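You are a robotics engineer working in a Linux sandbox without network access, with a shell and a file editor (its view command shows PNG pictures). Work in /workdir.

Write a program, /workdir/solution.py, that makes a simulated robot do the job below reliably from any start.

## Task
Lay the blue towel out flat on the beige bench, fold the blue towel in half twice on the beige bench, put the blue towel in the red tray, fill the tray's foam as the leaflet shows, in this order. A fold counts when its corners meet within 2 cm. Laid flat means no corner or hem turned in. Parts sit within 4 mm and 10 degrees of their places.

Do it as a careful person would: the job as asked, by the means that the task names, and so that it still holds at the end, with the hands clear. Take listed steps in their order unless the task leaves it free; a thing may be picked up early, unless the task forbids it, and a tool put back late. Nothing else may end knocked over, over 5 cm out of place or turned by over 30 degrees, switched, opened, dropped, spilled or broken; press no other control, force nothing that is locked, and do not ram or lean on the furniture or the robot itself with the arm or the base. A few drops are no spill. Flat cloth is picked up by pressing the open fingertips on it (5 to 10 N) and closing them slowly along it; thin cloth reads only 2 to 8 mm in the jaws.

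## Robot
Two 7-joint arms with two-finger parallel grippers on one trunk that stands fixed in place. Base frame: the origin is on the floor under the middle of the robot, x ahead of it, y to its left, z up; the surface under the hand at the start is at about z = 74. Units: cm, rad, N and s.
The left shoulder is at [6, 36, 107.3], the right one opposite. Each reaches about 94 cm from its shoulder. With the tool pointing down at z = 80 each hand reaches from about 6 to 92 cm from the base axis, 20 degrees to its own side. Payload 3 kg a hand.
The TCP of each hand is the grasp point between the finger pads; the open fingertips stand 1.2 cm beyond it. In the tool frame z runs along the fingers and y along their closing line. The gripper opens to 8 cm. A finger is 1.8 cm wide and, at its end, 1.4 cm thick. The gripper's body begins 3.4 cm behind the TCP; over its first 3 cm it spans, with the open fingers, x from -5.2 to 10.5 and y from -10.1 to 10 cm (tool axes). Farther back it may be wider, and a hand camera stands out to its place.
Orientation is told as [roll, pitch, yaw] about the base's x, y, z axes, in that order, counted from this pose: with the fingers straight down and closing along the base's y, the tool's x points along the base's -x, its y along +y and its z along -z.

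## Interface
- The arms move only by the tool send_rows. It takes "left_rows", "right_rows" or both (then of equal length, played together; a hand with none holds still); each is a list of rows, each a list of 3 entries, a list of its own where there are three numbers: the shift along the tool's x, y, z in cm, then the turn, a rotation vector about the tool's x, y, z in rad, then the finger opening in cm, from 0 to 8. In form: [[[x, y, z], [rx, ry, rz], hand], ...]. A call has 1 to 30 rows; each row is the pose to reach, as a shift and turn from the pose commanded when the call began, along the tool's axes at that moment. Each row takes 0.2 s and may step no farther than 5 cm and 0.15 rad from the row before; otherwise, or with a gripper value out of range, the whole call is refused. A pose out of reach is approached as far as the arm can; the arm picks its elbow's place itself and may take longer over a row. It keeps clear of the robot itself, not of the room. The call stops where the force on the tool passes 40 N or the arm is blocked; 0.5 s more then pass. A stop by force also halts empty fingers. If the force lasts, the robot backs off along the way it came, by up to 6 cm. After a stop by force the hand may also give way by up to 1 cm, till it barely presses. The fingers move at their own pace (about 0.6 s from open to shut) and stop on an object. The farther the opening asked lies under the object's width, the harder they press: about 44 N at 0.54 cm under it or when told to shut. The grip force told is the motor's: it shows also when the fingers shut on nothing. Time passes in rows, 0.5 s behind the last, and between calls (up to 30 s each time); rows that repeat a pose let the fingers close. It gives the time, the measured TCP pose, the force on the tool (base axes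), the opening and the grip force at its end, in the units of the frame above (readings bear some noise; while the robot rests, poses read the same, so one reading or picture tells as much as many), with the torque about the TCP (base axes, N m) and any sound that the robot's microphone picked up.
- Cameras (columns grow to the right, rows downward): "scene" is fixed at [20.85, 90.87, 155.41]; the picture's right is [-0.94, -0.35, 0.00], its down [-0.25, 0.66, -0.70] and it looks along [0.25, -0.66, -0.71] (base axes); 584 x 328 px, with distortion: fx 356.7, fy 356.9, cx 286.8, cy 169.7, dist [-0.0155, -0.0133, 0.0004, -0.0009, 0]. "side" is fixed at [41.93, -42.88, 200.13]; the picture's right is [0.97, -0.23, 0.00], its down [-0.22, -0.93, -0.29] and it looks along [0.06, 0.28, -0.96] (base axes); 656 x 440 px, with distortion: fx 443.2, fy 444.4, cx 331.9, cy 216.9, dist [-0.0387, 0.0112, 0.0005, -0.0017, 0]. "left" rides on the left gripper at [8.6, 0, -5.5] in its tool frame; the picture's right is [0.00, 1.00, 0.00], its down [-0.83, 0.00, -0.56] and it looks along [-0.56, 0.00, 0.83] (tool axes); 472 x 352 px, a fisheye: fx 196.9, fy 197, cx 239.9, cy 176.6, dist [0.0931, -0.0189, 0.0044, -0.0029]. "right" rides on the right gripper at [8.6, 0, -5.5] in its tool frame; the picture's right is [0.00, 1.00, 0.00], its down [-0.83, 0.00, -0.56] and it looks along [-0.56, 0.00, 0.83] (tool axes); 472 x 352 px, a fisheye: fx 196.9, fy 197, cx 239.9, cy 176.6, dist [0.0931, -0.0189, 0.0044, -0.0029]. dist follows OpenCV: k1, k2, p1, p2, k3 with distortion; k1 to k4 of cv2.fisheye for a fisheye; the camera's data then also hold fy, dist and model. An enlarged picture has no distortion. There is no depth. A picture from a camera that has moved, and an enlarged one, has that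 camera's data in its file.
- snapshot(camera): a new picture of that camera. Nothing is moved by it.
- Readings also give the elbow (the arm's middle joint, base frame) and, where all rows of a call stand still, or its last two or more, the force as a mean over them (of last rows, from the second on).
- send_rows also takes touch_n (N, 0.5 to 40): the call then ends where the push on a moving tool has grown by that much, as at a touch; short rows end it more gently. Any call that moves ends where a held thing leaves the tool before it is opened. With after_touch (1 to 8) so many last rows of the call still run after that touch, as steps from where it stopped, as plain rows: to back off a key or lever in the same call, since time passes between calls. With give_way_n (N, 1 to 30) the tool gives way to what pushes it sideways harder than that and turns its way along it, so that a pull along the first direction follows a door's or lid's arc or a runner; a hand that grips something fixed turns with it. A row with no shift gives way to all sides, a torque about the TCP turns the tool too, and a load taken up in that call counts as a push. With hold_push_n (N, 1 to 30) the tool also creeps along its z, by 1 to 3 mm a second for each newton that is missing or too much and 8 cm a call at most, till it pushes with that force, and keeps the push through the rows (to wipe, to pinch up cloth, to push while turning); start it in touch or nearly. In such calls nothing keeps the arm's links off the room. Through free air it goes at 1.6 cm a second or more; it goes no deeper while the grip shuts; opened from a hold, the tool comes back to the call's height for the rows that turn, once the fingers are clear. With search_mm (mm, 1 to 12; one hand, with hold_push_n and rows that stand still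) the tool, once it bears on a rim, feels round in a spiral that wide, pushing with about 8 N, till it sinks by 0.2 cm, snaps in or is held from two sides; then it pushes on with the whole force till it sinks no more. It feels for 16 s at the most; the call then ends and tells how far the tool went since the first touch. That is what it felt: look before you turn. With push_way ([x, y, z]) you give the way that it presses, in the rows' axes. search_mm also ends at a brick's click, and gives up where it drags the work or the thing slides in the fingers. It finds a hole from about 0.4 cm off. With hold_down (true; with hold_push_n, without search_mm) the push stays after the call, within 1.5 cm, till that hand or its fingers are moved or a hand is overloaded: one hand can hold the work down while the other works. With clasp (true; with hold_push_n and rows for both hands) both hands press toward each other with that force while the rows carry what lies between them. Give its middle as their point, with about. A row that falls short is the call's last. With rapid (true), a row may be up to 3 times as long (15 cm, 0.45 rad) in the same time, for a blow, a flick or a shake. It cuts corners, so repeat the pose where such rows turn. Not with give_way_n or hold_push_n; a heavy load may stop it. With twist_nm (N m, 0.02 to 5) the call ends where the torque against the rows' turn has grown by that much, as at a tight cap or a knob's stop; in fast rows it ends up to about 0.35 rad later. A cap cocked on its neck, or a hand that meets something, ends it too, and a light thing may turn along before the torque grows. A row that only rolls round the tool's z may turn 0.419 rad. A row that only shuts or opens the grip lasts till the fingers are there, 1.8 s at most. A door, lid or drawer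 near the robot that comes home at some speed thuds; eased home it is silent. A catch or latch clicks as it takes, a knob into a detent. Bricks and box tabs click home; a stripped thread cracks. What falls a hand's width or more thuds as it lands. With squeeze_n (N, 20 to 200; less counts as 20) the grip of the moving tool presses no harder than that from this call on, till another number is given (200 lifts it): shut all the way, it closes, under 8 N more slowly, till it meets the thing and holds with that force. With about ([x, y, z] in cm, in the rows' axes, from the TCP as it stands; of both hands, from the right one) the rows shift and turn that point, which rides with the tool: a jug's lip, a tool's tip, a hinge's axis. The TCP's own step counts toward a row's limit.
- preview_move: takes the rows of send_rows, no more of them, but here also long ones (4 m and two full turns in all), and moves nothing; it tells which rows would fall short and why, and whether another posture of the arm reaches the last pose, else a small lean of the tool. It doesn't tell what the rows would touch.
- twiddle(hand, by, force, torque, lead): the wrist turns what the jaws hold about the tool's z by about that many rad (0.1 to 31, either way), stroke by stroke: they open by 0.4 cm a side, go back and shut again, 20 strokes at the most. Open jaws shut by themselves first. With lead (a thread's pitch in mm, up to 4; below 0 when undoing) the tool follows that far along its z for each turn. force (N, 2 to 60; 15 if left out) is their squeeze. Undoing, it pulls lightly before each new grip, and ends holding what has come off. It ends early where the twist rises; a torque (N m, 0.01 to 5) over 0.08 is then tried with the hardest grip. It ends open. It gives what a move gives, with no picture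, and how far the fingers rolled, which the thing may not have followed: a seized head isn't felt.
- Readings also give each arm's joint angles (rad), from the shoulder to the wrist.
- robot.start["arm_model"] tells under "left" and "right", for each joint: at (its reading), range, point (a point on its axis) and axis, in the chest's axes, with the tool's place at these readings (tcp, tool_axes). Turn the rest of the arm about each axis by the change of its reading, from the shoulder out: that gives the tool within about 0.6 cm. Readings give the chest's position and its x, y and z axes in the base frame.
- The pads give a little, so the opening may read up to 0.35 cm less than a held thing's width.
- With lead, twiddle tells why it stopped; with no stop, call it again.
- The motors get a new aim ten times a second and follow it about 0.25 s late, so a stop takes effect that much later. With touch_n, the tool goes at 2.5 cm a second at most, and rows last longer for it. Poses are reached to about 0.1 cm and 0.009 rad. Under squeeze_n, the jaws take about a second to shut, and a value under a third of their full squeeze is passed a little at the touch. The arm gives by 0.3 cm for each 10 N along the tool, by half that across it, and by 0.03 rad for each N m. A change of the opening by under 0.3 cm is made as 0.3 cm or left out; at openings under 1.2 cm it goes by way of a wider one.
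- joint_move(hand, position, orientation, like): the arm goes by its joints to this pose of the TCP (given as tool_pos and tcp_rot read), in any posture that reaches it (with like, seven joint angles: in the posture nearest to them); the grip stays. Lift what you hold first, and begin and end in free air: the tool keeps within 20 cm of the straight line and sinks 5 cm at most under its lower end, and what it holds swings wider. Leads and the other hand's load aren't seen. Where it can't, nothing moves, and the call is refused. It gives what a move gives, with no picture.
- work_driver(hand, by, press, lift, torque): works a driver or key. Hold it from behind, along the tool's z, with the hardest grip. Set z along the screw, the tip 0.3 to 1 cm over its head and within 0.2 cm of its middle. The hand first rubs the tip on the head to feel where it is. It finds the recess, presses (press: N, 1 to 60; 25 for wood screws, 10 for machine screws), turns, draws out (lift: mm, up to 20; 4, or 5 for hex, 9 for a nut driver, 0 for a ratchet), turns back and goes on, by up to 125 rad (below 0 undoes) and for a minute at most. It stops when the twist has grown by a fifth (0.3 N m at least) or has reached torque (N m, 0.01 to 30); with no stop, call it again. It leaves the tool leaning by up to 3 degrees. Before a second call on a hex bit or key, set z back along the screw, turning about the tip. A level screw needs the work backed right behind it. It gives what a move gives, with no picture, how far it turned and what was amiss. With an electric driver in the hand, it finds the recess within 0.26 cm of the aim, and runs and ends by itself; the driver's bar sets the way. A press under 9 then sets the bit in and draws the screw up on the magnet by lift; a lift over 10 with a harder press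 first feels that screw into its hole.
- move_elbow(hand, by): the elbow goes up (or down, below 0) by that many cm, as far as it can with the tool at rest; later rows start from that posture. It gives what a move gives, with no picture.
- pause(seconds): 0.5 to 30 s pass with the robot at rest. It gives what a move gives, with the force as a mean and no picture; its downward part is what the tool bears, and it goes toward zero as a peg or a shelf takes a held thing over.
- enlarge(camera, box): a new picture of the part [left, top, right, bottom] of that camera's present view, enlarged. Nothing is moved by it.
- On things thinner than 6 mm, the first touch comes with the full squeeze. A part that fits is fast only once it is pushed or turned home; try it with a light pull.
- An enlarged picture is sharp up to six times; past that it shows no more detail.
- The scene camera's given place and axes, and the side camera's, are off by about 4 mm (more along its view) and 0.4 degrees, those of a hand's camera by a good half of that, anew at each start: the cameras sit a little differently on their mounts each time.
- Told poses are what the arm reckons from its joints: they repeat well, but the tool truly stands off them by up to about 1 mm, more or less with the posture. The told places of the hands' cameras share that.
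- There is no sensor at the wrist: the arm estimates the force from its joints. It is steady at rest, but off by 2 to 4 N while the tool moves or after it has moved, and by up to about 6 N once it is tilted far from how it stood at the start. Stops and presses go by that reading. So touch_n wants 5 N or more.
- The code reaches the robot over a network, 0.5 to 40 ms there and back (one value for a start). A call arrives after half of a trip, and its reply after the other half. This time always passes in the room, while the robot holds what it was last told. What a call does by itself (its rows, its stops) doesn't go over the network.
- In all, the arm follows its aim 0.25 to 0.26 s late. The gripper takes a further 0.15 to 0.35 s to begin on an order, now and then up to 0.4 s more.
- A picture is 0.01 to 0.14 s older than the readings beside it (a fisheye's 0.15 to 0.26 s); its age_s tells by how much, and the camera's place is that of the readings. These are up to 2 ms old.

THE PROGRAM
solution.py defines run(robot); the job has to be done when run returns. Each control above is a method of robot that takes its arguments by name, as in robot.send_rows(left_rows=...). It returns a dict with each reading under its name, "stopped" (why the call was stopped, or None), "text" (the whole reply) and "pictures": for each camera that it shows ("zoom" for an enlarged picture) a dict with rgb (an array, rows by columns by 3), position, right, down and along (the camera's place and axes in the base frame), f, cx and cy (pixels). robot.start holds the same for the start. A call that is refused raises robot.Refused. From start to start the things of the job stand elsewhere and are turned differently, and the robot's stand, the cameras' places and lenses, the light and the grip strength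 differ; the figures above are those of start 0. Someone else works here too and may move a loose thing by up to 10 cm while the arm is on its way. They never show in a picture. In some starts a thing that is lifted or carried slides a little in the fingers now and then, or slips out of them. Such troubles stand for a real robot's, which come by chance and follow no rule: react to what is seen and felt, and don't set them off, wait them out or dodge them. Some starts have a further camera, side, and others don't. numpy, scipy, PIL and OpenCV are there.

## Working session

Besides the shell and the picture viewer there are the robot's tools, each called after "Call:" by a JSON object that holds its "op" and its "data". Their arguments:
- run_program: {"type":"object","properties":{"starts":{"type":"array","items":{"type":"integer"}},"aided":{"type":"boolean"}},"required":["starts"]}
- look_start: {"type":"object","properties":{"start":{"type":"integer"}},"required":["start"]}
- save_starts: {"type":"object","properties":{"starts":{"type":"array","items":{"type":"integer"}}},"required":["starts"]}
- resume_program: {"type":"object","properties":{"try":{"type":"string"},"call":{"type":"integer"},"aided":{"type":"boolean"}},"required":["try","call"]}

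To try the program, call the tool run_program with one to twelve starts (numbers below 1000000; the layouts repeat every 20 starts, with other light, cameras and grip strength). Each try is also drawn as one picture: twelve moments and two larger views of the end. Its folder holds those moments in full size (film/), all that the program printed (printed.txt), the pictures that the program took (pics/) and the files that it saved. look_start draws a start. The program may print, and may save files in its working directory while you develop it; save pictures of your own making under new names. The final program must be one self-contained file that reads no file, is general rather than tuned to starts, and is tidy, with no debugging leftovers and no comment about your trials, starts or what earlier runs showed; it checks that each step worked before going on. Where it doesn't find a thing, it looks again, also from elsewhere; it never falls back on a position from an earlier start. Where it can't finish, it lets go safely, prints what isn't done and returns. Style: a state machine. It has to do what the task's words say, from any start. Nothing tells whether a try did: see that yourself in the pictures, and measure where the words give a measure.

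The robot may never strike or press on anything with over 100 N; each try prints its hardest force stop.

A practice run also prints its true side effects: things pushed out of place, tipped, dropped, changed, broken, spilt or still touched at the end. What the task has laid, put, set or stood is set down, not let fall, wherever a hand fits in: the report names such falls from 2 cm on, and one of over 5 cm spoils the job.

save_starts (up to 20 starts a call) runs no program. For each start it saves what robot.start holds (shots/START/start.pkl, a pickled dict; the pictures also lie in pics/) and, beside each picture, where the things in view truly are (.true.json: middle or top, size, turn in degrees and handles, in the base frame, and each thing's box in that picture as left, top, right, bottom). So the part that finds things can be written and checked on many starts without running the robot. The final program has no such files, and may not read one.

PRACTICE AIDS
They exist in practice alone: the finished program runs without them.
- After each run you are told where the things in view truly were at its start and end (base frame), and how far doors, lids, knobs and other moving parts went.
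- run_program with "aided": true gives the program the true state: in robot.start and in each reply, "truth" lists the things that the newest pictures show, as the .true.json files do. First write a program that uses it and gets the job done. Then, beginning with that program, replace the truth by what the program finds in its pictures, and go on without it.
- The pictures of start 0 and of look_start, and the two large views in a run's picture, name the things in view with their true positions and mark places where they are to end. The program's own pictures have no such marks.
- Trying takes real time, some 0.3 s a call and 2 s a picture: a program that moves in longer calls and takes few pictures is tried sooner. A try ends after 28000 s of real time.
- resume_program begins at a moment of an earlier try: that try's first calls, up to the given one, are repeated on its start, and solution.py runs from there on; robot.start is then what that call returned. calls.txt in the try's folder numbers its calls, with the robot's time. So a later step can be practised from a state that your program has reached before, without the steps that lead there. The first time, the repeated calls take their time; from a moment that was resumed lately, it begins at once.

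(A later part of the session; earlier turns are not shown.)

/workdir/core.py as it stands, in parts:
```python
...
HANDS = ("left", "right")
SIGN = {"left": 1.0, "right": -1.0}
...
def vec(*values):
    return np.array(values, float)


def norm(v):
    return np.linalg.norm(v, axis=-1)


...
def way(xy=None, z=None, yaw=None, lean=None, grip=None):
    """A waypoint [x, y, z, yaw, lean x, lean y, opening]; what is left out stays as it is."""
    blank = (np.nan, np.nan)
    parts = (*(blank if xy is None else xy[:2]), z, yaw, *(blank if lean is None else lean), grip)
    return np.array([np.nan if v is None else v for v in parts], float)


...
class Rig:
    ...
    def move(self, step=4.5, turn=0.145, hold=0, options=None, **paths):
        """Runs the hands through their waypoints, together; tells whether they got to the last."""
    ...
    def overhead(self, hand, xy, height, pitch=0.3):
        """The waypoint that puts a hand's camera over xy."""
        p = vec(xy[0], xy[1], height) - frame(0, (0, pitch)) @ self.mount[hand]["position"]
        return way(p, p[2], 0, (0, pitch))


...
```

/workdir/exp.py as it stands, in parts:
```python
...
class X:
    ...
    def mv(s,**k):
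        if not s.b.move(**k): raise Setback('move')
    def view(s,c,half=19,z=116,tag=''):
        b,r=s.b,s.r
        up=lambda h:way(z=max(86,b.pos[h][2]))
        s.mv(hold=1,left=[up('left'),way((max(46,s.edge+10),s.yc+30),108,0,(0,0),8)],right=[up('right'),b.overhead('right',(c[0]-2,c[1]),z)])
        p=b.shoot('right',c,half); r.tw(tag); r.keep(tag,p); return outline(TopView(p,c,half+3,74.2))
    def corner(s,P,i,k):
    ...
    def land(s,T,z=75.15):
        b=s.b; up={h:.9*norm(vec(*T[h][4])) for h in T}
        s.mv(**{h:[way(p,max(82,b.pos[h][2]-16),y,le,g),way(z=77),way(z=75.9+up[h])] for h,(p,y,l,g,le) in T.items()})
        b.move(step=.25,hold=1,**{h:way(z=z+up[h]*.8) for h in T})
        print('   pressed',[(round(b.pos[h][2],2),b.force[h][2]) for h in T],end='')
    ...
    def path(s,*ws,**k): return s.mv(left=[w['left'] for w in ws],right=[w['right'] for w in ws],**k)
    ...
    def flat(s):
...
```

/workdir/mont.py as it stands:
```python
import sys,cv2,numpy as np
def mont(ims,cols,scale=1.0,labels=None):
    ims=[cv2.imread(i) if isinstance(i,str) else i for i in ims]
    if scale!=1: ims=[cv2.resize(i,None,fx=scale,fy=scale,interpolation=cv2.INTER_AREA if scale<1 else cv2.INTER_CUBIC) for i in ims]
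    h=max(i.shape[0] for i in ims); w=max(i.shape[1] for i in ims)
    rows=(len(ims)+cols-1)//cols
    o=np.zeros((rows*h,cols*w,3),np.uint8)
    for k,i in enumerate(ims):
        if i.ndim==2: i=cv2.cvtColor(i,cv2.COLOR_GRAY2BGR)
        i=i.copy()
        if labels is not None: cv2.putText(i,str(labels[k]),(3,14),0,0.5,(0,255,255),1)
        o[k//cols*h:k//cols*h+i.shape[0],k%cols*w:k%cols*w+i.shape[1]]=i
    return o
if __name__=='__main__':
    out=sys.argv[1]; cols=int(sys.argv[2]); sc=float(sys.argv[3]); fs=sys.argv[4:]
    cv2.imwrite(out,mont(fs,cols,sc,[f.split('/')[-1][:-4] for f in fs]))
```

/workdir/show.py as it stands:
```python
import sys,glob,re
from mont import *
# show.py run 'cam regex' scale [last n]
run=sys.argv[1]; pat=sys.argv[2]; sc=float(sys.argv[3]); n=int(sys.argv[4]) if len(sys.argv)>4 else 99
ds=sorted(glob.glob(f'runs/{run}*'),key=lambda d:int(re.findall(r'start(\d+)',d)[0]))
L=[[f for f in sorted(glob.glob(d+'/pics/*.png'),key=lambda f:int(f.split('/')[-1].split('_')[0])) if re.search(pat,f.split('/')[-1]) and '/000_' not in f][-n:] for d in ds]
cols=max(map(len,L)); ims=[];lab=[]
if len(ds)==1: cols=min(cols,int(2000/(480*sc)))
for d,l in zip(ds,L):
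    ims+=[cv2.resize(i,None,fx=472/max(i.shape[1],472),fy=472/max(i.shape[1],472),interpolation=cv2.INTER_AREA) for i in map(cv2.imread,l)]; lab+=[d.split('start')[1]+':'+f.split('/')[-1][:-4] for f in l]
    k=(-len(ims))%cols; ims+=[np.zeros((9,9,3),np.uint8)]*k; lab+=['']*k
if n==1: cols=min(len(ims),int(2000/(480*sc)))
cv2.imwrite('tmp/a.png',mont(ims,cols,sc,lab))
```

Call:
{"op": "run_program", "data": {"starts": [13,33,53,73,93,113], "aided": true}}

```text
start 13: the program ran to its end; ended at 41 s after 18 calls; force stops 1, the hardest at 40 N; side effects: none; picture: runs/015_start13/film.png
truly, at the start (base frame, cm): blue towel middle [61.5, -11.7, 75.9], its own corners [[65.2, -10.1, 74.1], [70.9, -15.6, 75.6], [65.6, -23.0, 75.1], [52.7, -3.4, 74.1]], 31% lying open; beige bench top [59.7, -7.0, 74.0], turned -90.0 degrees; red tray top [63.0, -39.0, 74.4], turned -90.0 degrees; grease tin middle [50.2, 22.5, 75.8], turned 7.0 degrees; oil bottle middle [42.0, 32.1, 78.3], turned -12.0 degrees; threadlock bottle middle [61.6, 21.7, 77.5], turned 20.0 degrees; bit case middle [49.5, 34.5, 76.1], turned -66.0 degrees; earplug case middle [62.0, 33.5, 76.0], turned 24.0 degrees; air coupling middle [41.5, 38.9, 76.1], turned 105.0 degrees; leaflet middle [75.8, 31.4, 88.3], turned -94.0 degrees; red tray middle [56.5, -39.0, 75.5], turned -90.0 degrees
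truly, at the end (base frame, cm): blue towel middle [55.4, -7.8, 74.2], its own corners [[70.0, 8.8, 75.2], [72.0, -24.3, 74.1], [39.4, -24.0, 75.3], [41.3, 8.4, 74.1]], 93% lying open; beige bench top [59.7, -7.0, 74.0], turned -90.0 degrees; red tray top [63.0, -39.0, 74.4], turned -90.0 degrees; grease tin middle [50.2, 22.5, 75.8], turned 7.0 degrees; oil bottle middle [42.0, 32.1, 78.3], turned -12.0 degrees; threadlock bottle middle [61.6, 21.7, 77.5], turned 20.0 degrees; bit case middle [49.5, 34.5, 76.1], turned -66.0 degrees; earplug case middle [62.0, 33.5, 76.0], turned 24.0 degrees; air coupling middle [41.5, 38.9, 76.1], turned 105.0 degrees; leaflet middle [75.8, 31.4, 88.3], turned -94.0 degrees; red tray middle [56.5, -39.0, 75.5], turned -90.0 degrees

start 33: the program ran to its end; ended at 44 s after 20 calls; force stops 1, the hardest at 40 N; side effects: none; picture: runs/015_start33/film.png
truly, at the start (base frame, cm): blue towel middle [61.5, -11.7, 75.9], its own corners [[65.2, -10.1, 74.1], [70.9, -15.6, 75.6], [65.6, -23.0, 75.1], [52.7, -3.4, 74.1]], 31% lying open; beige bench top [59.7, -7.0, 74.0], turned -90.0 degrees; red tray top [63.0, -39.0, 74.4], turned -90.0 degrees; grease tin middle [50.2, 22.5, 75.8], turned 7.0 degrees; oil bottle middle [42.0, 32.1, 78.3], turned -12.0 degrees; threadlock bottle middle [61.6, 21.7, 77.5], turned 20.0 degrees; bit case middle [49.5, 34.5, 76.1], turned -66.0 degrees; earplug case middle [62.0, 33.5, 76.0], turned 24.0 degrees; air coupling middle [41.5, 38.9, 76.1], turned 105.0 degrees; leaflet middle [75.8, 31.4, 88.3], turned -94.0 degrees; red tray middle [56.5, -39.0, 75.5], turned -90.0 degrees
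truly, at the end (base frame, cm): blue towel middle [55.7, -7.0, 74.2], its own corners [[72.0, 9.9, 74.6], [72.4, -23.7, 74.1], [40.3, -24.0, 74.1], [42.1, 9.2, 74.3]], 96% lying open; beige bench top [59.7, -7.0, 74.0], turned -90.0 degrees; red tray top [63.0, -39.0, 74.4], turned -90.0 degrees; grease tin middle [50.2, 22.5, 75.8], turned 7.0 degrees; oil bottle middle [42.0, 32.1, 78.3], turned -12.0 degrees; threadlock bottle middle [61.6, 21.7, 77.5], turned 20.0 degrees; bit case middle [49.5, 34.5, 76.1], turned -66.0 degrees; earplug case middle [62.0, 33.5, 76.0], turned 24.0 degrees; air coupling middle [41.5, 38.9, 76.1], turned 105.0 degrees; leaflet middle [75.8, 31.4, 88.3], turned -94.0 degrees; red tray middle [56.5, -39.0, 75.5], turned -90.0 degrees

start 53: the program ran to its end; ended at 43 s after 18 calls; force stops 1, the hardest at 40 N; side effects: none; picture: runs/015_start53/film.png
truly, at the start (base frame, cm): blue towel middle [61.5, -11.7, 75.9], its own corners [[65.2, -10.1, 74.1], [70.9, -15.6, 75.6], [65.6, -23.0, 75.1], [52.7, -3.4, 74.1]], 31% lying open; beige bench top [59.7, -7.0, 74.0], turned -90.0 degrees; red tray top [63.0, -39.0, 74.4], turned -90.0 degrees; grease tin middle [50.2, 22.5, 75.8], turned 7.0 degrees; oil bottle middle [42.0, 32.1, 78.3], turned -12.0 degrees; threadlock bottle middle [61.6, 21.7, 77.5], turned 20.0 degrees; bit case middle [49.5, 34.5, 76.1], turned -66.0 degrees; earplug case middle [62.0, 33.5, 76.0], turned 24.0 degrees; air coupling middle [41.5, 38.9, 76.1], turned 105.0 degrees; leaflet middle [75.8, 31.4, 88.3], turned -94.0 degrees; red tray middle [56.5, -39.0, 75.5], turned -90.0 degrees
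truly, at the end (base frame, cm): blue towel middle [55.6, -7.7, 74.2], its own corners [[70.9, 9.0, 74.2], [72.3, -24.2, 74.1], [39.9, -23.8, 75.8], [41.2, 8.5, 74.1]], 96% lying open; beige bench top [59.7, -7.0, 74.0], turned -90.0 degrees; red tray top [63.0, -39.0, 74.4], turned -90.0 degrees; grease tin middle [50.2, 22.5, 75.8], turned 7.0 degrees; oil bottle middle [42.0, 32.1, 78.3], turned -12.0 degrees; threadlock bottle middle [61.6, 21.7, 77.5], turned 20.0 degrees; bit case middle [49.5, 34.5, 76.1], turned -66.0 degrees; earplug case middle [62.0, 33.5, 76.0], turned 24.0 degrees; air coupling middle [41.5, 38.9, 76.1], turned 105.0 degrees; leaflet middle [75.8, 31.4, 88.3], turned -94.0 degrees; red tray middle [56.5, -39.0, 75.5], turned -90.0 degrees

start 73: the program ran to its end; ended at 45 s after 18 calls; force stops 1, the hardest at 40 N; side effects: none; picture: runs/015_start73/film.png
truly, at the start (base frame, cm): blue towel middle [61.5, -11.7, 75.9], its own corners [[65.2, -10.1, 74.1], [70.9, -15.6, 75.6], [65.6, -23.0, 75.1], [52.7, -3.4, 74.1]], 31% lying open; beige bench top [59.7, -7.0, 74.0], turned -90.0 degrees; red tray top [63.0, -39.0, 74.4], turned -90.0 degrees; grease tin middle [50.2, 22.5, 75.8], turned 7.0 degrees; oil bottle middle [42.0, 32.1, 78.3], turned -12.0 degrees; threadlock bottle middle [61.6, 21.7, 77.5], turned 20.0 degrees; bit case middle [49.5, 34.5, 76.1], turned -66.0 degrees; earplug case middle [62.0, 33.5, 76.0], turned 24.0 degrees; air coupling middle [41.5, 38.9, 76.1], turned 105.0 degrees; leaflet middle [75.8, 31.4, 88.3], turned -94.0 degrees; red tray middle [56.5, -39.0, 75.5], turned -90.0 degrees
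truly, at the end (base frame, cm): blue towel middle [55.6, -6.9, 74.1], its own corners [[71.8, 10.4, 74.2], [70.4, -21.5, 74.1], [40.5, -23.5, 75.5], [42.3, 5.9, 74.5]], 96% lying open; beige bench top [59.7, -7.0, 74.0], turned -90.0 degrees; red tray top [63.0, -39.0, 74.4], turned -90.0 degrees; grease tin middle [50.2, 22.5, 75.8], turned 7.0 degrees; oil bottle middle [42.0, 32.1, 78.3], turned -12.0 degrees; threadlock bottle middle [61.6, 21.7, 77.5], turned 20.0 degrees; bit case middle [49.5, 34.5, 76.1], turned -66.0 degrees; earplug case middle [62.0, 33.5, 76.0], turned 24.0 degrees; air coupling middle [41.5, 38.9, 76.1], turned 105.0 degrees; leaflet middle [75.8, 31.4, 88.3], turned -94.0 degrees; red tray middle [56.5, -39.0, 75.5], turned -90.0 degrees

start 93: the program ran to its end; ended at 45 s after 17 calls; force stops 1, the hardest at 40 N; side effects: none; picture: runs/015_start93/film.png
truly, at the start (base frame, cm): blue towel middle [61.5, -11.7, 75.9], its own corners [[65.2, -10.1, 74.1], [70.9, -15.6, 75.6], [65.6, -23.0, 75.1], [52.7, -3.4, 74.1]], 31% lying open; beige bench top [59.7, -7.0, 74.0], turned -90.0 degrees; red tray top [63.0, -39.0, 74.4], turned -90.0 degrees; grease tin middle [50.2, 22.5, 75.8], turned 7.0 degrees; oil bottle middle [42.0, 32.1, 78.3], turned -12.0 degrees; threadlock bottle middle [61.6, 21.7, 77.5], turned 20.0 degrees; bit case middle [49.5, 34.5, 76.1], turned -66.0 degrees; earplug case middle [62.0, 33.5, 76.0], turned 24.0 degrees; air coupling middle [41.5, 38.9, 76.1], turned 105.0 degrees; leaflet middle [75.8, 31.4, 88.3], turned -94.0 degrees; red tray middle [56.5, -39.0, 75.5], turned -90.0 degrees
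truly, at the end (base frame, cm): blue towel middle [55.6, -7.3, 74.2], its own corners [[70.7, 9.8, 74.1], [72.2, -23.6, 74.1], [39.2, -23.5, 74.2], [41.3, 8.3, 74.1]], 95% lying open; beige bench top [59.7, -7.0, 74.0], turned -90.0 degrees; red tray top [63.0, -39.0, 74.4], turned -90.0 degrees; grease tin middle [50.2, 22.5, 75.8], turned 7.0 degrees; oil bottle middle [42.0, 32.1, 78.3], turned -12.0 degrees; threadlock bottle middle [61.6, 21.7, 77.5], turned 20.0 degrees; bit case middle [49.5, 34.5, 76.1], turned -66.0 degrees; earplug case middle [62.0, 33.5, 76.0], turned 24.0 degrees; air coupling middle [41.5, 38.9, 76.1], turned 105.0 degrees; leaflet middle [75.8, 31.4, 88.3], turned -94.0 degrees; red tray middle [56.5, -39.0, 75.5], turned -90.0 degrees

start 113: the program ran to its end; ended at 42 s after 20 calls; force stops 2, the hardest at 40 N; side effects: none; picture: runs/015_start113/film.png
truly, at the start (base frame, cm): blue towel middle [61.5, -11.6, 75.9], its own corners [[65.2, -10.1, 74.1], [70.9, -15.6, 75.6], [65.6, -23.0, 75.1], [52.7, -3.4, 74.1]], 31% lying open; beige bench top [59.7, -7.0, 74.0], turned -90.0 degrees; red tray top [63.0, -39.0, 74.4], turned -90.0 degrees; grease tin middle [50.2, 22.5, 75.8], turned 7.0 degrees; oil bottle middle [42.0, 32.1, 78.3], turned -12.0 degrees; threadlock bottle middle [61.6, 21.7, 77.5], turned 20.0 degrees; bit case middle [49.5, 34.5, 76.1], turned -66.0 degrees; earplug case middle [62.0, 33.6, 76.0], turned 24.0 degrees; air coupling middle [41.5, 38.9, 76.1], turned 105.0 degrees; red tray middle [56.5, -39.0, 75.5], turned -90.0 degrees; leaflet middle [75.8, 31.4, 88.3], turned -94.0 degrees
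truly, at the end (base frame, cm): blue towel middle [55.8, -7.5, 74.3], its own corners [[71.2, 8.6, 75.4], [72.5, -23.9, 74.1], [39.3, -24.2, 74.1], [41.8, 8.8, 74.1]], 94% lying open; beige bench top [59.7, -7.0, 74.0], turned -90.0 degrees; red tray top [63.0, -39.0, 74.4], turned -90.0 degrees; grease tin middle [50.2, 22.5, 75.8], turned 7.0 degrees; oil bottle middle [42.0, 32.1, 78.3], turned -12.0 degrees; threadlock bottle middle [61.6, 21.7, 77.5], turned 20.0 degrees; bit case middle [49.5, 34.5, 76.1], turned -66.0 degrees; earplug case middle [62.0, 33.6, 76.0], turned 24.0 degrees; air coupling middle [41.5, 38.9, 76.1], turned 105.0 degrees; leaflet middle [75.8, 31.4, 88.3], turned -94.0 degrees; red tray middle [56.5, -39.0, 75.5], turned -90.0 degrees
```

```bash
cd /workdir; for n in 13 33 53 73 93 113; do echo == $n; grep -v '^\[heap' runs/015_start$n/log.txt | tail -n +2 | cut -c1-200; done; python show.py 015 'zoom' 0.55 7
```

```text
== 13
   pressed [(75.34, 4.4), (75.41, 5.1)] shut [(0.24, 75.34), (0.19, 75.4)] lifted [0.24, 0.19]
   W 27.6 f 11.0
[flat] #17 t39/143 (34.0 36.3 1.2) (36.0 3.2 0.1) (3.4 3.5 1.3) (5.3 35.9 0.1) 0.93 top 2.4
len 33.12155933641225 [33.23]
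  !!18 stopped in row 5 (left hand):  limit at 40 N (hand on the other arm)
ABORT move
== 33
   pressed [(75.41, 3.5), (75.38, 5.0)] shut [(0.46, 75.36), (0.44, 75.39)] lifted [0.25, 0.25]
   W 28.8 f 5.3
[flat] #19 t41/155 (36.0 37.4 0.6) (36.5 3.8 0.1) (4.3 3.5 0.1) (6.1 36.7 0.3) 0.96 top 1.7
len 31.400048631057793 [32.8]
  !!20 stopped in row 5 (right hand):  limit at 40 N
ABORT move
== 53
   pressed [(75.39, 5.9), (75.44, 5.4)] shut [(0.25, 75.42), (0.21, 75.43)] lifted [0.25, 0.21]
   W 27.6 f 12.2
[flat] #17 t40/144 (35.0 36.5 0.2) (36.3 3.3 0.1) (3.9 3.7 1.8) (5.2 36.0 0.1) 0.96 top 1.9
len 33.01954923529108 [33.01]
  !!18 stopped in row 5 (left hand):  limit at 40 N
ABORT move
== 73
   pressed [(75.38, 5.7), (75.41, 5.6)] shut [(0.34, 75.39), (0.25, 75.38)] lifted [0.28, 0.23]
   W 27.6 f 4.5
[flat] #17 t43/165 (35.8 37.9 0.2) (34.5 6.0 0.1) (4.5 4.0 1.5) (6.3 33.4 0.5) 0.96 top 1.7
len 32.91675928698392 [32.44]
  !!18 stopped in row 5 (right hand):  limit at 40 N
ABORT move
== 93
   pressed [(75.36, 4.3), (75.39, 7.5)] shut [(0.37, 75.33), (0.26, 75.42)] lifted [0.24, 0.26]
   W 27.0 f 5.6
[flat] #16 t43/163 (34.8 37.3 0.1) (36.2 3.9 0.1) (3.2 4.0 0.2) (5.3 35.8 0.1) 0.95 top 1.8
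len 33.21336738179394 [32.21]
  !!17 stopped in row 5 (right hand):  limit at 40 N
ABORT move
== 113
   pressed [(75.39, 4.8), (75.45, 6.2)]  !!5 stopped in row 4 (right hand): the held thing left the tool
 shut [(2.19, 75.4), (2.04, 75.51)] again [0.3, 0.3] lifted [0.3, 0.3]
   W 28.2 f 7.8
  !!17 stopped in row 3 (right hand):  limit at 40 N
[flat] #19 t40/148 (35.2 36.1 1.4) (36.5 3.6 0.1) (3.3 3.3 0.1) (5.8 36.3 0.1) 0.94 top 2.8
len 32.12262362801579 [33.03]
  !!20 stopped in row 5 (left hand):  limit at 40 N
ABORT move
```

View /workdir/tmp/a.png

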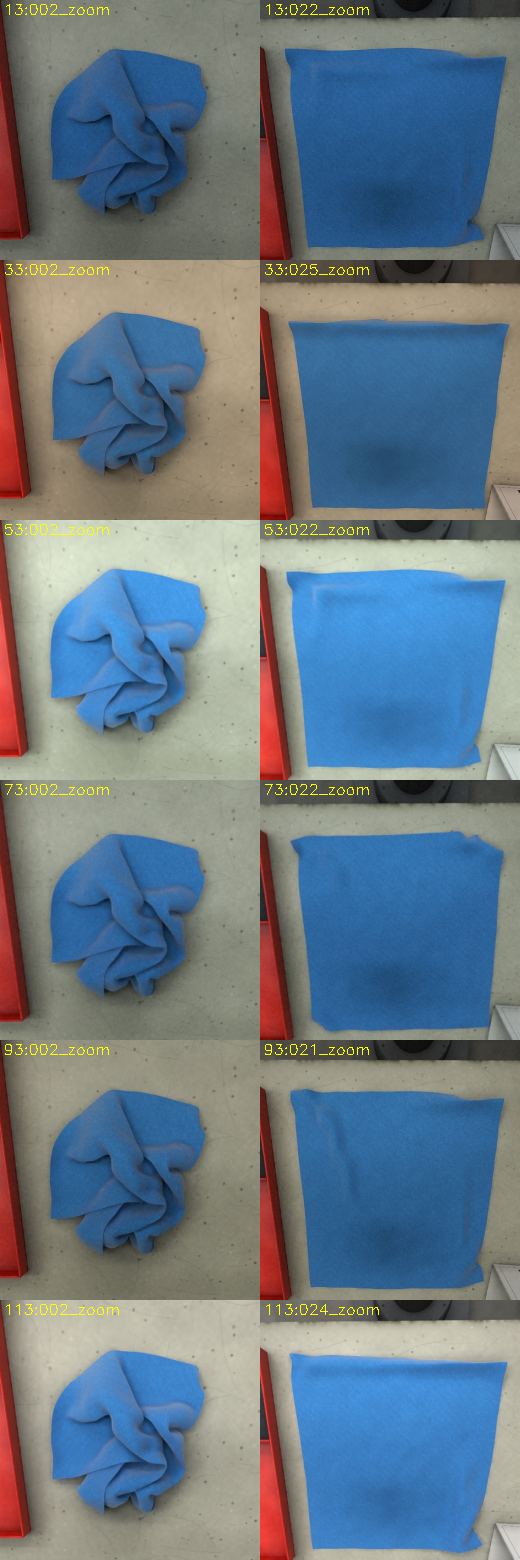

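```bash
cd /workdir; python - <<'EOF'
s=open('exp.py').read()
s=s.replace("""        s.mv(hold=1,left=[up('left'),way((max(46,s.edge+10),s.yc+30),108,0,(0,0),8)],right=[up('right'),b.overhead('right',(c[0]-2,c[1]),z)])
""","""        s.mv(left=[up('left'),way((b.pos['left'][0],max(b.pos['left'][1],s.yc+22)),max(b.pos['left'][2],96)),way((max(46,s.edge+10),s.yc+34),108,0,(0,0),8)],right=[up('right')])
        s.mv(hold=1,right=[b.overhead('right',(c[0]-2,c[1]),z)])
""")
s=s.replace("""        s.mv(**{h:[way(p,max(82,b.pos[h][2]-16),y,le,g),way(z=77),way(z=75.9+up[h])] for h,(p,y,l,g,le) in T.items()})
""","""        for h in('right','left'):
            if h in T: p,y,l,g,le=T[h]; s.mv(**{h:([way((p[0],max(p[1]+12,s.yc+22)),96,y,le,g)] if h=='left' and b.pos[h][2]>100 else [])+[way(p,82,y,le,g)]})
        s.mv(**{h:[way(z=77),way(z=75.9+up[h])] for h in T})
""")
open('exp.py','w').write(s)
EOF
```

```text
(no output)
```

Call:
{"op": "run_program", "data": {"starts": [13,33,53,73,93,113], "aided": true}}

```text
start 13: the program ran to its end; ended at 74 s after 34 calls; force stops 1, the hardest at 40 N; side effects: shift towel is still touched; picture: runs/016_start13/film.png
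truly, at the start (base frame, cm): blue towel middle [61.5, -11.7, 75.9], its own corners [[65.2, -10.1, 74.1], [70.9, -15.6, 75.6], [65.6, -23.0, 75.1], [52.7, -3.4, 74.1]], 31% lying open; beige bench top [59.7, -7.0, 74.0], turned -90.0 degrees; red tray top [63.0, -39.0, 74.4], turned -90.0 degrees; grease tin middle [50.2, 22.5, 75.8], turned 7.0 degrees; oil bottle middle [42.0, 32.1, 78.3], turned -12.0 degrees; threadlock bottle middle [61.6, 21.7, 77.5], turned 20.0 degrees; bit case middle [49.5, 34.5, 76.1], turned -66.0 degrees; earplug case middle [62.0, 33.5, 76.0], turned 24.0 degrees; air coupling middle [41.5, 38.9, 76.1], turned 105.0 degrees; leaflet middle [75.8, 31.4, 88.3], turned -94.0 degrees; red tray middle [56.5, -39.0, 75.5], turned -90.0 degrees
truly, at the end (base frame, cm): blue towel middle [54.5, -7.3, 74.6], its own corners [[70.2, 0.6, 74.1], [70.8, 0.4, 74.1], [38.7, 1.4, 74.6], [37.2, -1.5, 74.1]], 46% lying open; beige bench top [59.7, -7.0, 74.0], turned -90.0 degrees; red tray top [63.0, -39.0, 74.4], turned -90.0 degrees; grease tin middle [50.2, 22.5, 75.8], turned 7.0 degrees; oil bottle middle [42.0, 32.1, 78.3], turned -12.0 degrees; threadlock bottle middle [61.6, 21.7, 77.5], turned 20.0 degrees; bit case middle [49.5, 34.5, 76.1], turned -66.0 degrees; earplug case middle [62.0, 33.5, 76.0], turned 24.0 degrees; air coupling middle [41.5, 38.9, 76.1], turned 105.0 degrees; red tray middle [56.5, -39.0, 75.5], turned -90.0 degrees

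start 33: the program ran to its end; ended at 72 s after 35 calls; force stops 0; side effects: shift towel is still touched; picture: runs/016_start33/film.png
truly, at the start (base frame, cm): blue towel middle [61.5, -11.7, 75.9], its own corners [[65.2, -10.1, 74.1], [70.9, -15.6, 75.6], [65.6, -23.0, 75.1], [52.7, -3.4, 74.1]], 31% lying open; beige bench top [59.7, -7.0, 74.0], turned -90.0 degrees; red tray top [63.0, -39.0, 74.4], turned -90.0 degrees; grease tin middle [50.2, 22.5, 75.8], turned 7.0 degrees; oil bottle middle [42.0, 32.1, 78.3], turned -12.0 degrees; threadlock bottle middle [61.6, 21.7, 77.5], turned 20.0 degrees; bit case middle [49.5, 34.5, 76.1], turned -66.0 degrees; earplug case middle [62.0, 33.5, 76.0], turned 24.0 degrees; air coupling middle [41.5, 38.9, 76.1], turned 105.0 degrees; leaflet middle [75.8, 31.4, 88.3], turned -94.0 degrees; red tray middle [56.5, -39.0, 75.5], turned -90.0 degrees
truly, at the end (base frame, cm): blue towel middle [53.8, -7.3, 74.6], its own corners [[69.7, 1.3, 74.2], [70.9, 0.5, 74.1], [37.3, 0.1, 74.4], [38.4, -3.0, 74.3]], 46% lying open; beige bench top [59.7, -7.0, 74.0], turned -90.0 degrees; red tray top [63.0, -39.0, 74.4], turned -90.0 degrees; grease tin middle [50.2, 22.5, 75.8], turned 7.0 degrees; oil bottle middle [42.0, 32.1, 78.3], turned -12.0 degrees; threadlock bottle middle [61.6, 21.7, 77.5], turned 20.0 degrees; bit case middle [49.5, 34.5, 76.1], turned -66.0 degrees; earplug case middle [62.0, 33.5, 76.0], turned 24.0 degrees; air coupling middle [41.5, 38.9, 76.1], turned 105.0 degrees; red tray middle [56.5, -39.0, 75.5], turned -90.0 degrees

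start 53: the program ran to its end; ended at 79 s after 35 calls; force stops 1, the hardest at 40 N; side effects: shift towel is still touched; picture: runs/016_start53/film.png
truly, at the start (base frame, cm): blue towel middle [61.5, -11.7, 75.9], its own corners [[65.2, -10.1, 74.1], [70.9, -15.6, 75.6], [65.6, -23.0, 75.1], [52.7, -3.4, 74.1]], 31% lying open; beige bench top [59.7, -7.0, 74.0], turned -90.0 degrees; red tray top [63.0, -39.0, 74.4], turned -90.0 degrees; grease tin middle [50.2, 22.5, 75.8], turned 7.0 degrees; oil bottle middle [42.0, 32.1, 78.3], turned -12.0 degrees; threadlock bottle middle [61.6, 21.7, 77.5], turned 20.0 degrees; bit case middle [49.5, 34.5, 76.1], turned -66.0 degrees; earplug case middle [62.0, 33.5, 76.0], turned 24.0 degrees; air coupling middle [41.5, 38.9, 76.1], turned 105.0 degrees; leaflet middle [75.8, 31.4, 88.3], turned -94.0 degrees; red tray middle [56.5, -39.0, 75.5], turned -90.0 degrees
truly, at the end (base frame, cm): blue towel middle [54.6, -6.4, 74.7], its own corners [[70.3, 1.8, 74.1], [72.1, -0.7, 74.2], [38.7, 0.8, 74.5], [37.5, 1.5, 74.1]], 48% lying open; beige bench top [59.7, -7.0, 74.0], turned -90.0 degrees; red tray top [63.0, -39.0, 74.4], turned -90.0 degrees; grease tin middle [50.2, 22.5, 75.8], turned 7.0 degrees; oil bottle middle [42.0, 32.1, 78.3], turned -12.0 degrees; threadlock bottle middle [61.6, 21.7, 77.5], turned 20.0 degrees; bit case middle [49.5, 34.5, 76.1], turned -66.0 degrees; earplug case middle [62.0, 33.5, 76.0], turned 24.0 degrees; air coupling middle [41.5, 38.9, 76.1], turned 105.0 degrees; red tray middle [56.5, -39.0, 75.5], turned -90.0 degrees; leaflet middle [75.7, 31.3, 88.3], turned -94.0 degrees

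start 73: the program ran to its end; ended at 73 s after 37 calls; force stops 2, the hardest at 40 N; side effects: shift towel is still touched; picture: runs/016_start73/film.png
truly, at the start (base frame, cm): blue towel middle [61.5, -11.7, 75.9], its own corners [[65.2, -10.1, 74.1], [70.9, -15.6, 75.6], [65.6, -23.0, 75.1], [52.7, -3.4, 74.1]], 31% lying open; beige bench top [59.7, -7.0, 74.0], turned -90.0 degrees; red tray top [63.0, -39.0, 74.4], turned -90.0 degrees; grease tin middle [50.2, 22.5, 75.8], turned 7.0 degrees; oil bottle middle [42.0, 32.1, 78.3], turned -12.0 degrees; threadlock bottle middle [61.6, 21.7, 77.5], turned 20.0 degrees; bit case middle [49.5, 34.5, 76.1], turned -66.0 degrees; earplug case middle [62.0, 33.5, 76.0], turned 24.0 degrees; air coupling middle [41.5, 38.9, 76.1], turned 105.0 degrees; leaflet middle [75.8, 31.4, 88.3], turned -94.0 degrees; red tray middle [56.5, -39.0, 75.5], turned -90.0 degrees
truly, at the end (base frame, cm): blue towel middle [53.6, -7.2, 74.6], its own corners [[70.3, 1.1, 74.2], [70.2, 0.8, 74.1], [36.7, -0.4, 74.1], [37.0, 0.2, 74.1]], 46% lying open; beige bench top [59.7, -7.0, 74.0], turned -90.0 degrees; red tray top [63.0, -39.0, 74.4], turned -90.0 degrees; grease tin middle [50.2, 22.5, 75.8], turned 7.0 degrees; oil bottle middle [42.0, 32.1, 78.3], turned -12.0 degrees; threadlock bottle middle [61.6, 21.7, 77.5], turned 20.0 degrees; bit case middle [49.5, 34.5, 76.1], turned -66.0 degrees; earplug case middle [62.0, 33.5, 76.0], turned 24.0 degrees; air coupling middle [41.5, 38.9, 76.1], turned 105.0 degrees; red tray middle [56.5, -39.0, 75.5], turned -90.0 degrees

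start 93: the program ran to its end; ended at 73 s after 36 calls; force stops 1, the hardest at 40 N; side effects: shift towel is still touched; picture: runs/016_start93/film.png
truly, at the start (base frame, cm): blue towel middle [61.5, -11.7, 75.9], its own corners [[65.2, -10.1, 74.1], [70.9, -15.6, 75.6], [65.6, -23.0, 75.1], [52.7, -3.4, 74.1]], 31% lying open; beige bench top [59.7, -7.0, 74.0], turned -90.0 degrees; red tray top [63.0, -39.0, 74.4], turned -90.0 degrees; grease tin middle [50.2, 22.5, 75.8], turned 7.0 degrees; oil bottle middle [42.0, 32.1, 78.3], turned -12.0 degrees; threadlock bottle middle [61.6, 21.7, 77.5], turned 20.0 degrees; bit case middle [49.5, 34.5, 76.1], turned -66.0 degrees; earplug case middle [62.0, 33.5, 76.0], turned 24.0 degrees; air coupling middle [41.5, 38.9, 76.1], turned 105.0 degrees; leaflet middle [75.8, 31.4, 88.3], turned -94.0 degrees; red tray middle [56.5, -39.0, 75.5], turned -90.0 degrees
truly, at the end (base frame, cm): blue towel middle [54.3, -6.5, 74.7], its own corners [[70.9, 1.8, 74.1], [71.1, 0.7, 74.1], [37.5, 0.4, 74.4], [37.7, 1.2, 74.1]], 46% lying open; beige bench top [59.7, -7.0, 74.0], turned -90.0 degrees; red tray top [63.0, -39.0, 74.4], turned -90.0 degrees; grease tin middle [50.2, 22.5, 75.8], turned 7.0 degrees; oil bottle middle [42.0, 32.1, 78.3], turned -12.0 degrees; threadlock bottle middle [61.6, 21.7, 77.5], turned 20.0 degrees; bit case middle [49.5, 34.5, 76.1], turned -66.0 degrees; earplug case middle [62.0, 33.5, 76.0], turned 24.0 degrees; air coupling middle [41.5, 38.9, 76.1], turned 105.0 degrees; red tray middle [56.5, -39.0, 75.5], turned -90.0 degrees; leaflet middle [75.7, 31.3, 88.3], turned -94.0 degrees

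start 113: the program ran to its end; ended at 78 s after 36 calls; force stops 1, the hardest at 40 N; side effects: shift towel is still touched; picture: runs/016_start113/film.png
truly, at the start (base frame, cm): blue towel middle [61.5, -11.6, 75.9], its own corners [[65.2, -10.1, 74.1], [70.9, -15.6, 75.6], [65.6, -23.0, 75.1], [52.7, -3.4, 74.1]], 31% lying open; beige bench top [59.7, -7.0, 74.0], turned -90.0 degrees; red tray top [63.0, -39.0, 74.4], turned -90.0 degrees; grease tin middle [50.2, 22.5, 75.8], turned 7.0 degrees; oil bottle middle [42.0, 32.1, 78.3], turned -12.0 degrees; threadlock bottle middle [61.6, 21.7, 77.5], turned 20.0 degrees; bit case middle [49.5, 34.5, 76.1], turned -66.0 degrees; earplug case middle [62.0, 33.6, 76.0], turned 24.0 degrees; air coupling middle [41.5, 38.9, 76.1], turned 105.0 degrees; red tray middle [56.5, -39.0, 75.5], turned -90.0 degrees; leaflet middle [75.8, 31.4, 88.3], turned -94.0 degrees
truly, at the end (base frame, cm): blue towel middle [54.5, -6.4, 74.7], its own corners [[71.3, 1.5, 74.2], [71.2, 1.2, 74.1], [37.8, 0.2, 74.4], [38.0, 1.2, 74.1]], 45% lying open; beige bench top [59.7, -7.0, 74.0], turned -90.0 degrees; red tray top [63.0, -39.0, 74.4], turned -90.0 degrees; grease tin middle [50.2, 22.5, 75.8], turned 7.0 degrees; oil bottle middle [42.0, 32.1, 78.3], turned -12.0 degrees; threadlock bottle middle [61.6, 21.7, 77.5], turned 20.0 degrees; bit case middle [49.5, 34.5, 76.1], turned -66.0 degrees; earplug case middle [62.0, 33.6, 76.0], turned 24.0 degrees; air coupling middle [41.5, 38.9, 76.1], turned 105.0 degrees; red tray middle [56.5, -39.0, 75.5], turned -90.0 degrees; leaflet middle [75.8, 31.4, 88.3], turned -94.0 degrees
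```

```bash
cd /workdir; for n in 13 33 53 73 93 113; do echo == $n; grep -v '^\[heap' runs/016_start$n/log.txt | tail -n +4 | cut -c1-200; done; python show.py 016 'zoom' 0.55 7
```

```text
== 13
[flat] #21 t49/165 (35.0 37.0 0.1) (36.1 3.5 0.1) (3.1 3.8 0.2) (5.1 36.0 0.1) 0.97 top 1.6
len 33.24896458851178 [33.21]
   pressed [(75.38, 5.7), (75.43, 3.8)]  !!26 stopped in row 1 (right hand):  limit at 40 N
 shut [(4.99, 75.41), (4.97, 75.42)] again [0.29, 0.31] lifted [0.29, 0.29]
   W 30.4 f 4.7
[up] #33 t71/245 (34.3 29.4 2.4) (35.8 28.9 2.9) (2.8 29.8 1.0) (2.2 29.3 4.5) 0.09 top 19.2
  !!34 left hand: row 15 (row 15: the arm is stretched; short by 1.2 cm and 0.0 rad)
ABORT move
== 33
[flat] #22 t50/172 (34.0 38.1 0.1) (36.1 5.1 0.1) (2.9 3.5 0.2) (3.1 34.4 0.1) 0.98 top 1.5
len 32.42242909259354 [32.49]
   pressed [(75.42, 4.8), (75.4, 3.7)] shut [(0.25, 75.42), (0.42, 75.39)] lifted [0.25, 0.29]
   W 30.2 f 5.6
[up] #34 t68/234 (33.8 29.7 2.6) (35.0 29.3 2.6) (1.4 29.0 2.9) (2.4 28.8 5.6) 0.08 top 19.3
  !!35 left hand: row 15 (row 15: the arm is stretched; short by 1.3 cm and 0.0 rad)
ABORT move
== 53
[flat] #21 t56/193 (35.1 36.8 0.1) (36.5 3.5 0.1) (3.0 3.5 0.1) (5.2 36.2 0.1) 0.97 top 1.9
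len 33.01665971581764 [32.99]
   pressed [(75.45, 6.0), (75.45, 4.2)]  !!26 stopped in row 6 (right hand):  limit at 40 N
 shut [(0.32, 75.49), (0.3, 75.52)] lifted [0.25, 0.3]
   W 31.4 f 5.8
[up] #34 t75/262 (34.0 29.7 1.0) (36.0 28.8 4.3) (2.8 29.1 3.0) (2.3 29.0 2.8) 0.06 top 19.2
  !!35 left hand: row 14 (row 14: the arm is stretched; short by 0.6 cm and 0.0 rad)
ABORT move
== 73
  !!20 stopped in row 3 (right hand):  limit at 40 N
[flat] #23 t49/171 (36.0 37.3 0.9) (36.3 3.8 0.1) (4.5 3.7 0.1) (5.4 36.5 0.1) 0.98 top 1.8
len 32.399232372064596 [33.11]
   pressed [(75.42, 5.5), (75.41, 3.7)]  !!28 stopped in row 6 (right hand):  limit at 40 N
 shut [(0.28, 75.44), (0.28, 75.38)] lifted [0.28, 0.28]
   W 30.8 f 9.3
[up] #36 t69/244 (34.3 29.4 2.5) (34.5 27.9 2.7) (1.6 28.7 2.7) (2.4 29.1 2.8) 0.05 top 19.4
  !!37 left hand: row 15 (row 15: the arm is stretched; short by 1.3 cm and 0.0 rad)
ABORT move
== 93
  !!19 stopped in row 3 (right hand):  limit at 40 N
[flat] #22 t46/159 (36.0 37.3 0.1) (36.2 3.7 0.1) (4.6 3.7 0.1) (5.2 36.4 0.1) 0.98 top 1.8
len 33.20260037956383 [33.32]
   pressed [(75.4, 2.6), (75.42, 7.0)] shut [(0.35, 75.38), (0.31, 75.43)] lifted [0.24, 0.31]
   W 31.6 f 5.9
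[up] #35 t70/249 (35.0 29.3 2.4) (35.0 28.7 2.6) (2.1 28.8 2.8) (2.8 29.0 2.9) 0.05 top 19.4
  !!36 left hand: row 14 (row 14: the arm is stretched; short by 0.7 cm and 0.0 rad)
ABORT move
== 113
  !!18 stopped in row 5 (right hand):  limit at 40 N
[flat] #21 t49/170 (35.5 37.3 0.7) (36.0 3.7 0.1) (3.1 3.8 0.4) (5.4 36.1 0.1) 0.96 top 1.7
len 32.800679458253406 [32.6]
   pressed [(75.42, 6.7), (75.46, 6.9)] shut [(0.24, 75.44), (0.27, 75.49)] lifted [0.24, 0.27]
   W 31.8 f 9.3
[up] #35 t74/265 (35.0 29.6 2.5) (35.1 28.7 2.7) (1.9 28.9 3.0) (3.2 29.0 2.8) 0.06 top 19.3
  !!36 left hand: row 14 (row 14: the arm is stretched; short by 1.1 cm and 0.0 rad)
ABORT move
```

View /workdir/tmp/a.png

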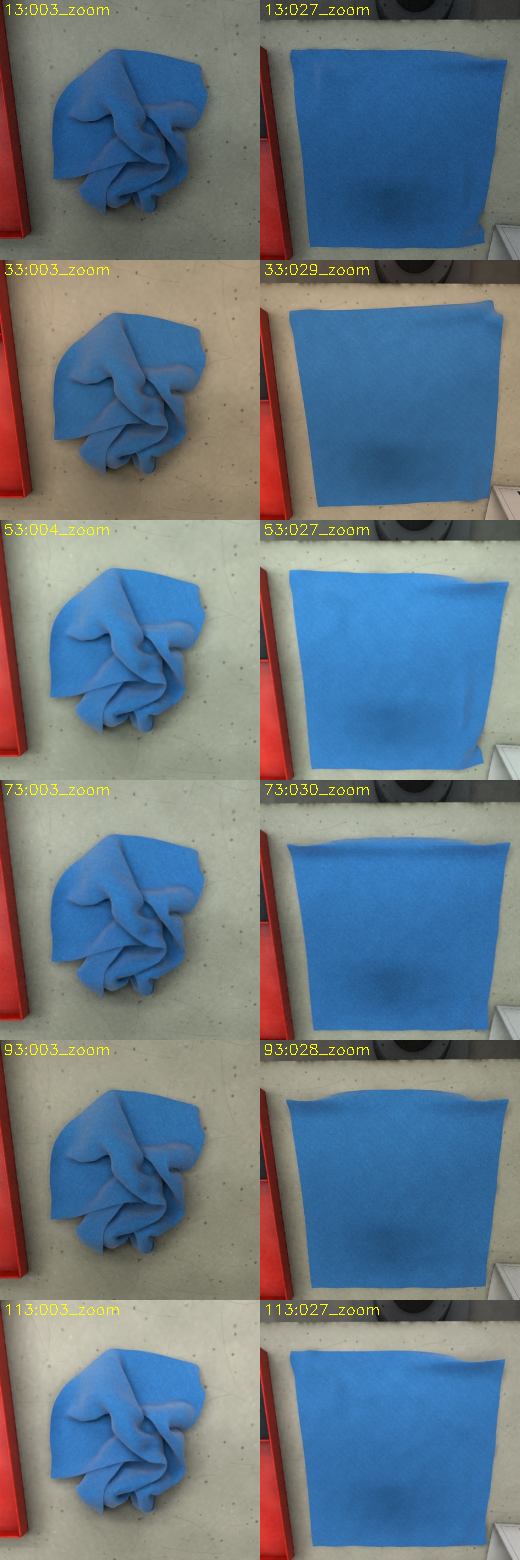

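```bash
cd /workdir; for n in 13 33 53 73 93 113; do echo == $n; python - <<EOF
import re,pickle,numpy as np
np.set_printoptions(precision=2,suppress=True)
L=open('runs/016_start$n/calls.log').read().split('\n')
k=[i for i,l in enumerate(L) if 'hold_push' in l][-1]
for l in L[k-1:k+1]: print(re.sub(r' q\[[^\]]*\]','',l)[:260])
p,t=pickle.load(open('runs/016_start$n/flat.pkl','rb')); C=np.array(t['blue towel']['own_corners'])
print('far mid',(C[0]+C[1])/2,'near mid',(C[2]+C[3])/2, np.linalg.norm(C[0]-C[1]), np.linalg.norm(C[2]-C[3]))
EOF
done; sed -n 26p runs/016_start13/calls.log
```

```text
== 13
25 send_rows  t56.4 |l4 [70.83,-7.58,75.38] [0.0,-0.0,-0.03] w4.99 F[1.6,0.6,5.7] |r4 [40.35,-6.68,75.43] [0.0,0.0,-0.03] w4.97 F[1.4,0.9,3.8]
26 send_rows hold_push_n=8 t57.0 |l8 [70.82,-7.58,75.41] [0.0,-0.0,-0.03] w4.99 F[1.1,0.0,1.2] |r8 [40.37,-6.67,75.42] [0.0,-0.0,-0.03] w4.97 F[-0.3,-0.3,1.9] !! stopped in row 1 (right hand): the force on the tool passed its limit at 40 N (the readings are fr
far mid [71.55 -7.25 74.1 ] near mid [40.1  -7.6  74.15] 33.518054836162555 32.26220699208286
== 33
26 send_rows  t57.7 |l4 [69.52,-5.4,75.42] [0.0,0.0,0.05] w5.0 F[-0.6,1.3,4.8] |r4 [40.08,-6.87,75.4] [0.0,0.0,0.05] w5.02 F[0.8,0.3,3.7]
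27 send_rows hold_push_n=8 t60.2 |l8 [69.66,-5.46,75.42] [0.0,-0.0,0.05] w0.25 F[2.2,-0.7,6.6] |r8 [40.11,-6.74,75.39] [0.01,0.0,0.06] w0.42 F[1.1,0.2,8.6]
far mid [71.  -5.9 74.1] near mid [39.   -8.55 74.15] 33.0732520324204 30.90080905089703
== 53
25 send_rows  t64.2 |l5 [70.87,-8.26,75.45] [0.0,0.0,-0.04] w4.99 F[-3.8,2.0,6.0] |r5 [40.71,-7.25,75.45] [-0.0,-0.01,-0.02] w4.99 F[1.3,-0.6,4.2]
26 send_rows hold_push_n=8 t66.8 |l8 [70.98,-8.39,75.49] [-0.0,-0.0,-0.04] w0.32 F[-2.7,0.7,1.1] |r8 [40.69,-7.28,75.52] [0.0,-0.01,-0.03] w0.3 F[1.3,0.3,-0.9] !! stopped in row 6 (right hand): the force on the tool passed its limit at 40 N (the readings are f
far mid [71.75 -7.35 74.1 ] near mid [40.1  -7.65 74.1 ] 33.3253657144224 32.773922560474816
== 73
27 send_rows  t57.0 |l4 [70.97,-6.96,75.42] [-0.0,0.0,0.0] w4.95 F[-1.6,1.4,5.5] |r4 [41.48,-7.21,75.41] [-0.0,-0.0,0.01] w4.99 F[0.3,-1.2,3.7]
28 send_rows hold_push_n=8 t60.5 |l8 [71.03,-7.06,75.44] [-0.0,-0.0,0.0] w0.28 F[0.3,0.5,0.5] |r8 [41.47,-7.19,75.38] [0.0,0.0,0.0] w0.28 F[-6.1,-7.8,24.3] !! stopped in row 6 (right hand): the force on the tool passed its limit at 40 N (the readings are from 
far mid [72.1  -6.95 74.5 ] near mid [40.95 -7.4  74.1 ] 33.511938171344255 32.81234523773026
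== 93
26 send_rows  t53.5 |l4 [70.8,-7.25,75.4] [-0.0,0.0,0.01] w4.95 F[-3.4,2.2,2.6] |r4 [40.51,-7.46,75.42] [0.0,-0.0,0.01] w4.97 F[-1.4,-1.2,7.0]
27 send_rows hold_push_n=8 t61.2 |l8 [70.95,-7.3,75.38] [-0.0,-0.0,0.01] w0.35 F[-2.5,1.9,8.7] |r8 [40.48,-7.41,75.43] [-0.0,-0.0,0.01] w0.31 F[1.9,-0.4,4.1]
far mid [72.1 -7.  74.1] near mid [40.9  -7.45 74.1 ] 33.60059523282288 32.70550412392385
== 113
25 send_rows  t57.4 |l4 [70.58,-6.87,75.42] [0.0,-0.0,0.01] w4.98 F[-4.2,1.7,6.7] |r4 [40.37,-7.24,75.46] [0.0,-0.0,0.01] w4.98 F[-0.9,2.0,6.9]
26 send_rows hold_push_n=8 t63.5 |l8 [70.59,-6.96,75.44] [-0.0,-0.0,0.01] w0.24 F[-2.5,0.1,9.2] |r8 [40.34,-7.27,75.49] [0.0,0.0,0.01] w0.27 F[0.3,0.2,2.3]
far mid [71.75 -7.   74.4 ] near mid [40.25 -7.55 74.25] 33.609076155110245 32.38317464363245
26 send_rows hold_push_n=8 t57.0 |l8 [70.82,-7.58,75.41] [0.0,-0.0,-0.03] w4.99 F[1.1,0.0,1.2] q[0.5,1.2,0.1,0.9,-0.1,1.0,0.6] |r8 [40.37,-6.67,75.42] [0.0,-0.0,-0.03] w4.97 F[-0.3,-0.3,1.9] q[0.2,0.5,0.4,2.5,-0.7,0.3,1.2] !! stopped in row 1 (right hand): the force on the tool passed its limit at 40 N (the readings are from after the stop); the commanded pose is now the measured one
```

```bash
cd /workdir; cp solution.py tmp/sol016.py; cat > solution.py <<'EOF'
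import sys
sys.path.insert(0,'/workdir')
from exp import *
def run(robot):
    s=X(robot); b=s.b
    for (cx,cy),far,tf,tn in [((45,7),'left',.3,.15),((45,12),'left',.3,0),((50,-7),'right',.3,.15),((55,-7),'left',.3,.15),((65,5),'left',.3,.15),((45,7),'right',.3,.15),((55,0),'left',.15,.15),((55,0),'left',.3,.3)]:
        near='right' if far=='left' else 'left'; k={far:1,near:-1}; t={far:tf,near:tn}
        yaw={far:-SIGN[far]*np.pi,near:0}
        print((cx,cy),far,tf,tn,end=': ')
        ok=b.move(**{h:way((50,SIGN[h]*24),98,0,(0,0),5) for h in HANDS})
        W=20
        P=lambda h,W,dy=0:way((cx+k[h]*W/2,cy+SIGN[h]*dy),85,yaw[h],(0,k[h]*t[h]))
        ok=b.move(**{h:P(h,W,20) for h in HANDS}) and b.move(step=2,**{h:P(h,W) for h in HANDS})
        while ok and W>11.5:
            W-=1; ok=b.move(options=dict(touch_n=10),**{h:P(h,W) for h in HANDS})
            if W==14: q={h:b.joints[h].round(1) for h in HANDS}; print(q,end=' '); s.r.snapshot(camera='scene')
        print('W',W,ok)
        b.move(**{h:way(b.pos[h][:2]+vec(k[h]*4,0)) for h in HANDS}); b.move(**{h:P(h,20,20) for h in HANDS})
EOF
```

```text
(no output)
```

Call:
{"op": "run_program", "data": {"starts": [3], "aided": true}}

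```text
start 3: the program ran to its end; ended at 169 s after 108 calls; force stops 3, the hardest at 41 N; side effects: none; picture: runs/017_start3/film.png
truly, at the start (base frame, cm): blue towel middle [66.9, 10.0, 76.1], its own corners [[69.7, 12.5, 74.2], [77.3, 6.2, 75.2], [70.2, -2.3, 74.7], [57.8, 18.9, 74.1]], 28% lying open; beige bench top [69.8, 8.0, 74.0], turned -90.0 degrees; red tray top [73.0, -24.0, 74.4], turned -90.0 degrees; grease tin middle [59.9, 51.3, 75.8], turned -85.0 degrees; oil bottle middle [62.5, 29.2, 78.3], turned -119.0 degrees; threadlock bottle middle [59.5, 35.4, 77.5], turned -109.0 degrees; bit case middle [72.3, 26.9, 76.1], turned 150.0 degrees; earplug case middle [46.9, 34.3, 76.0], turned 5.0 degrees; air coupling middle [72.4, 51.7, 76.1], turned 49.0 degrees; red tray middle [66.5, -24.0, 75.5], turned -90.0 degrees
truly, at the end (base frame, cm): blue towel middle [66.9, 10.0, 76.1], its own corners [[69.7, 12.5, 74.2], [77.3, 6.2, 75.2], [70.2, -2.3, 74.7], [57.8, 18.9, 74.1]], 28% lying open; beige bench top [69.8, 8.0, 74.0], turned -90.0 degrees; red tray top [73.0, -24.0, 74.4], turned -90.0 degrees; grease tin middle [59.9, 51.3, 75.8], turned -85.0 degrees; oil bottle middle [62.5, 29.2, 78.3], turned -119.0 degrees; threadlock bottle middle [59.5, 35.4, 77.5], turned -109.0 degrees; bit case middle [72.3, 26.9, 76.1], turned 150.0 degrees; earplug case middle [46.9, 34.3, 76.0], turned 5.0 degrees; air coupling middle [72.4, 51.7, 76.1], turned 49.0 degrees; red tray middle [66.5, -24.0, 75.5], turned -90.0 degrees; leaflet middle [86.3, 42.4, 88.3], turned -86.0 degrees
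```

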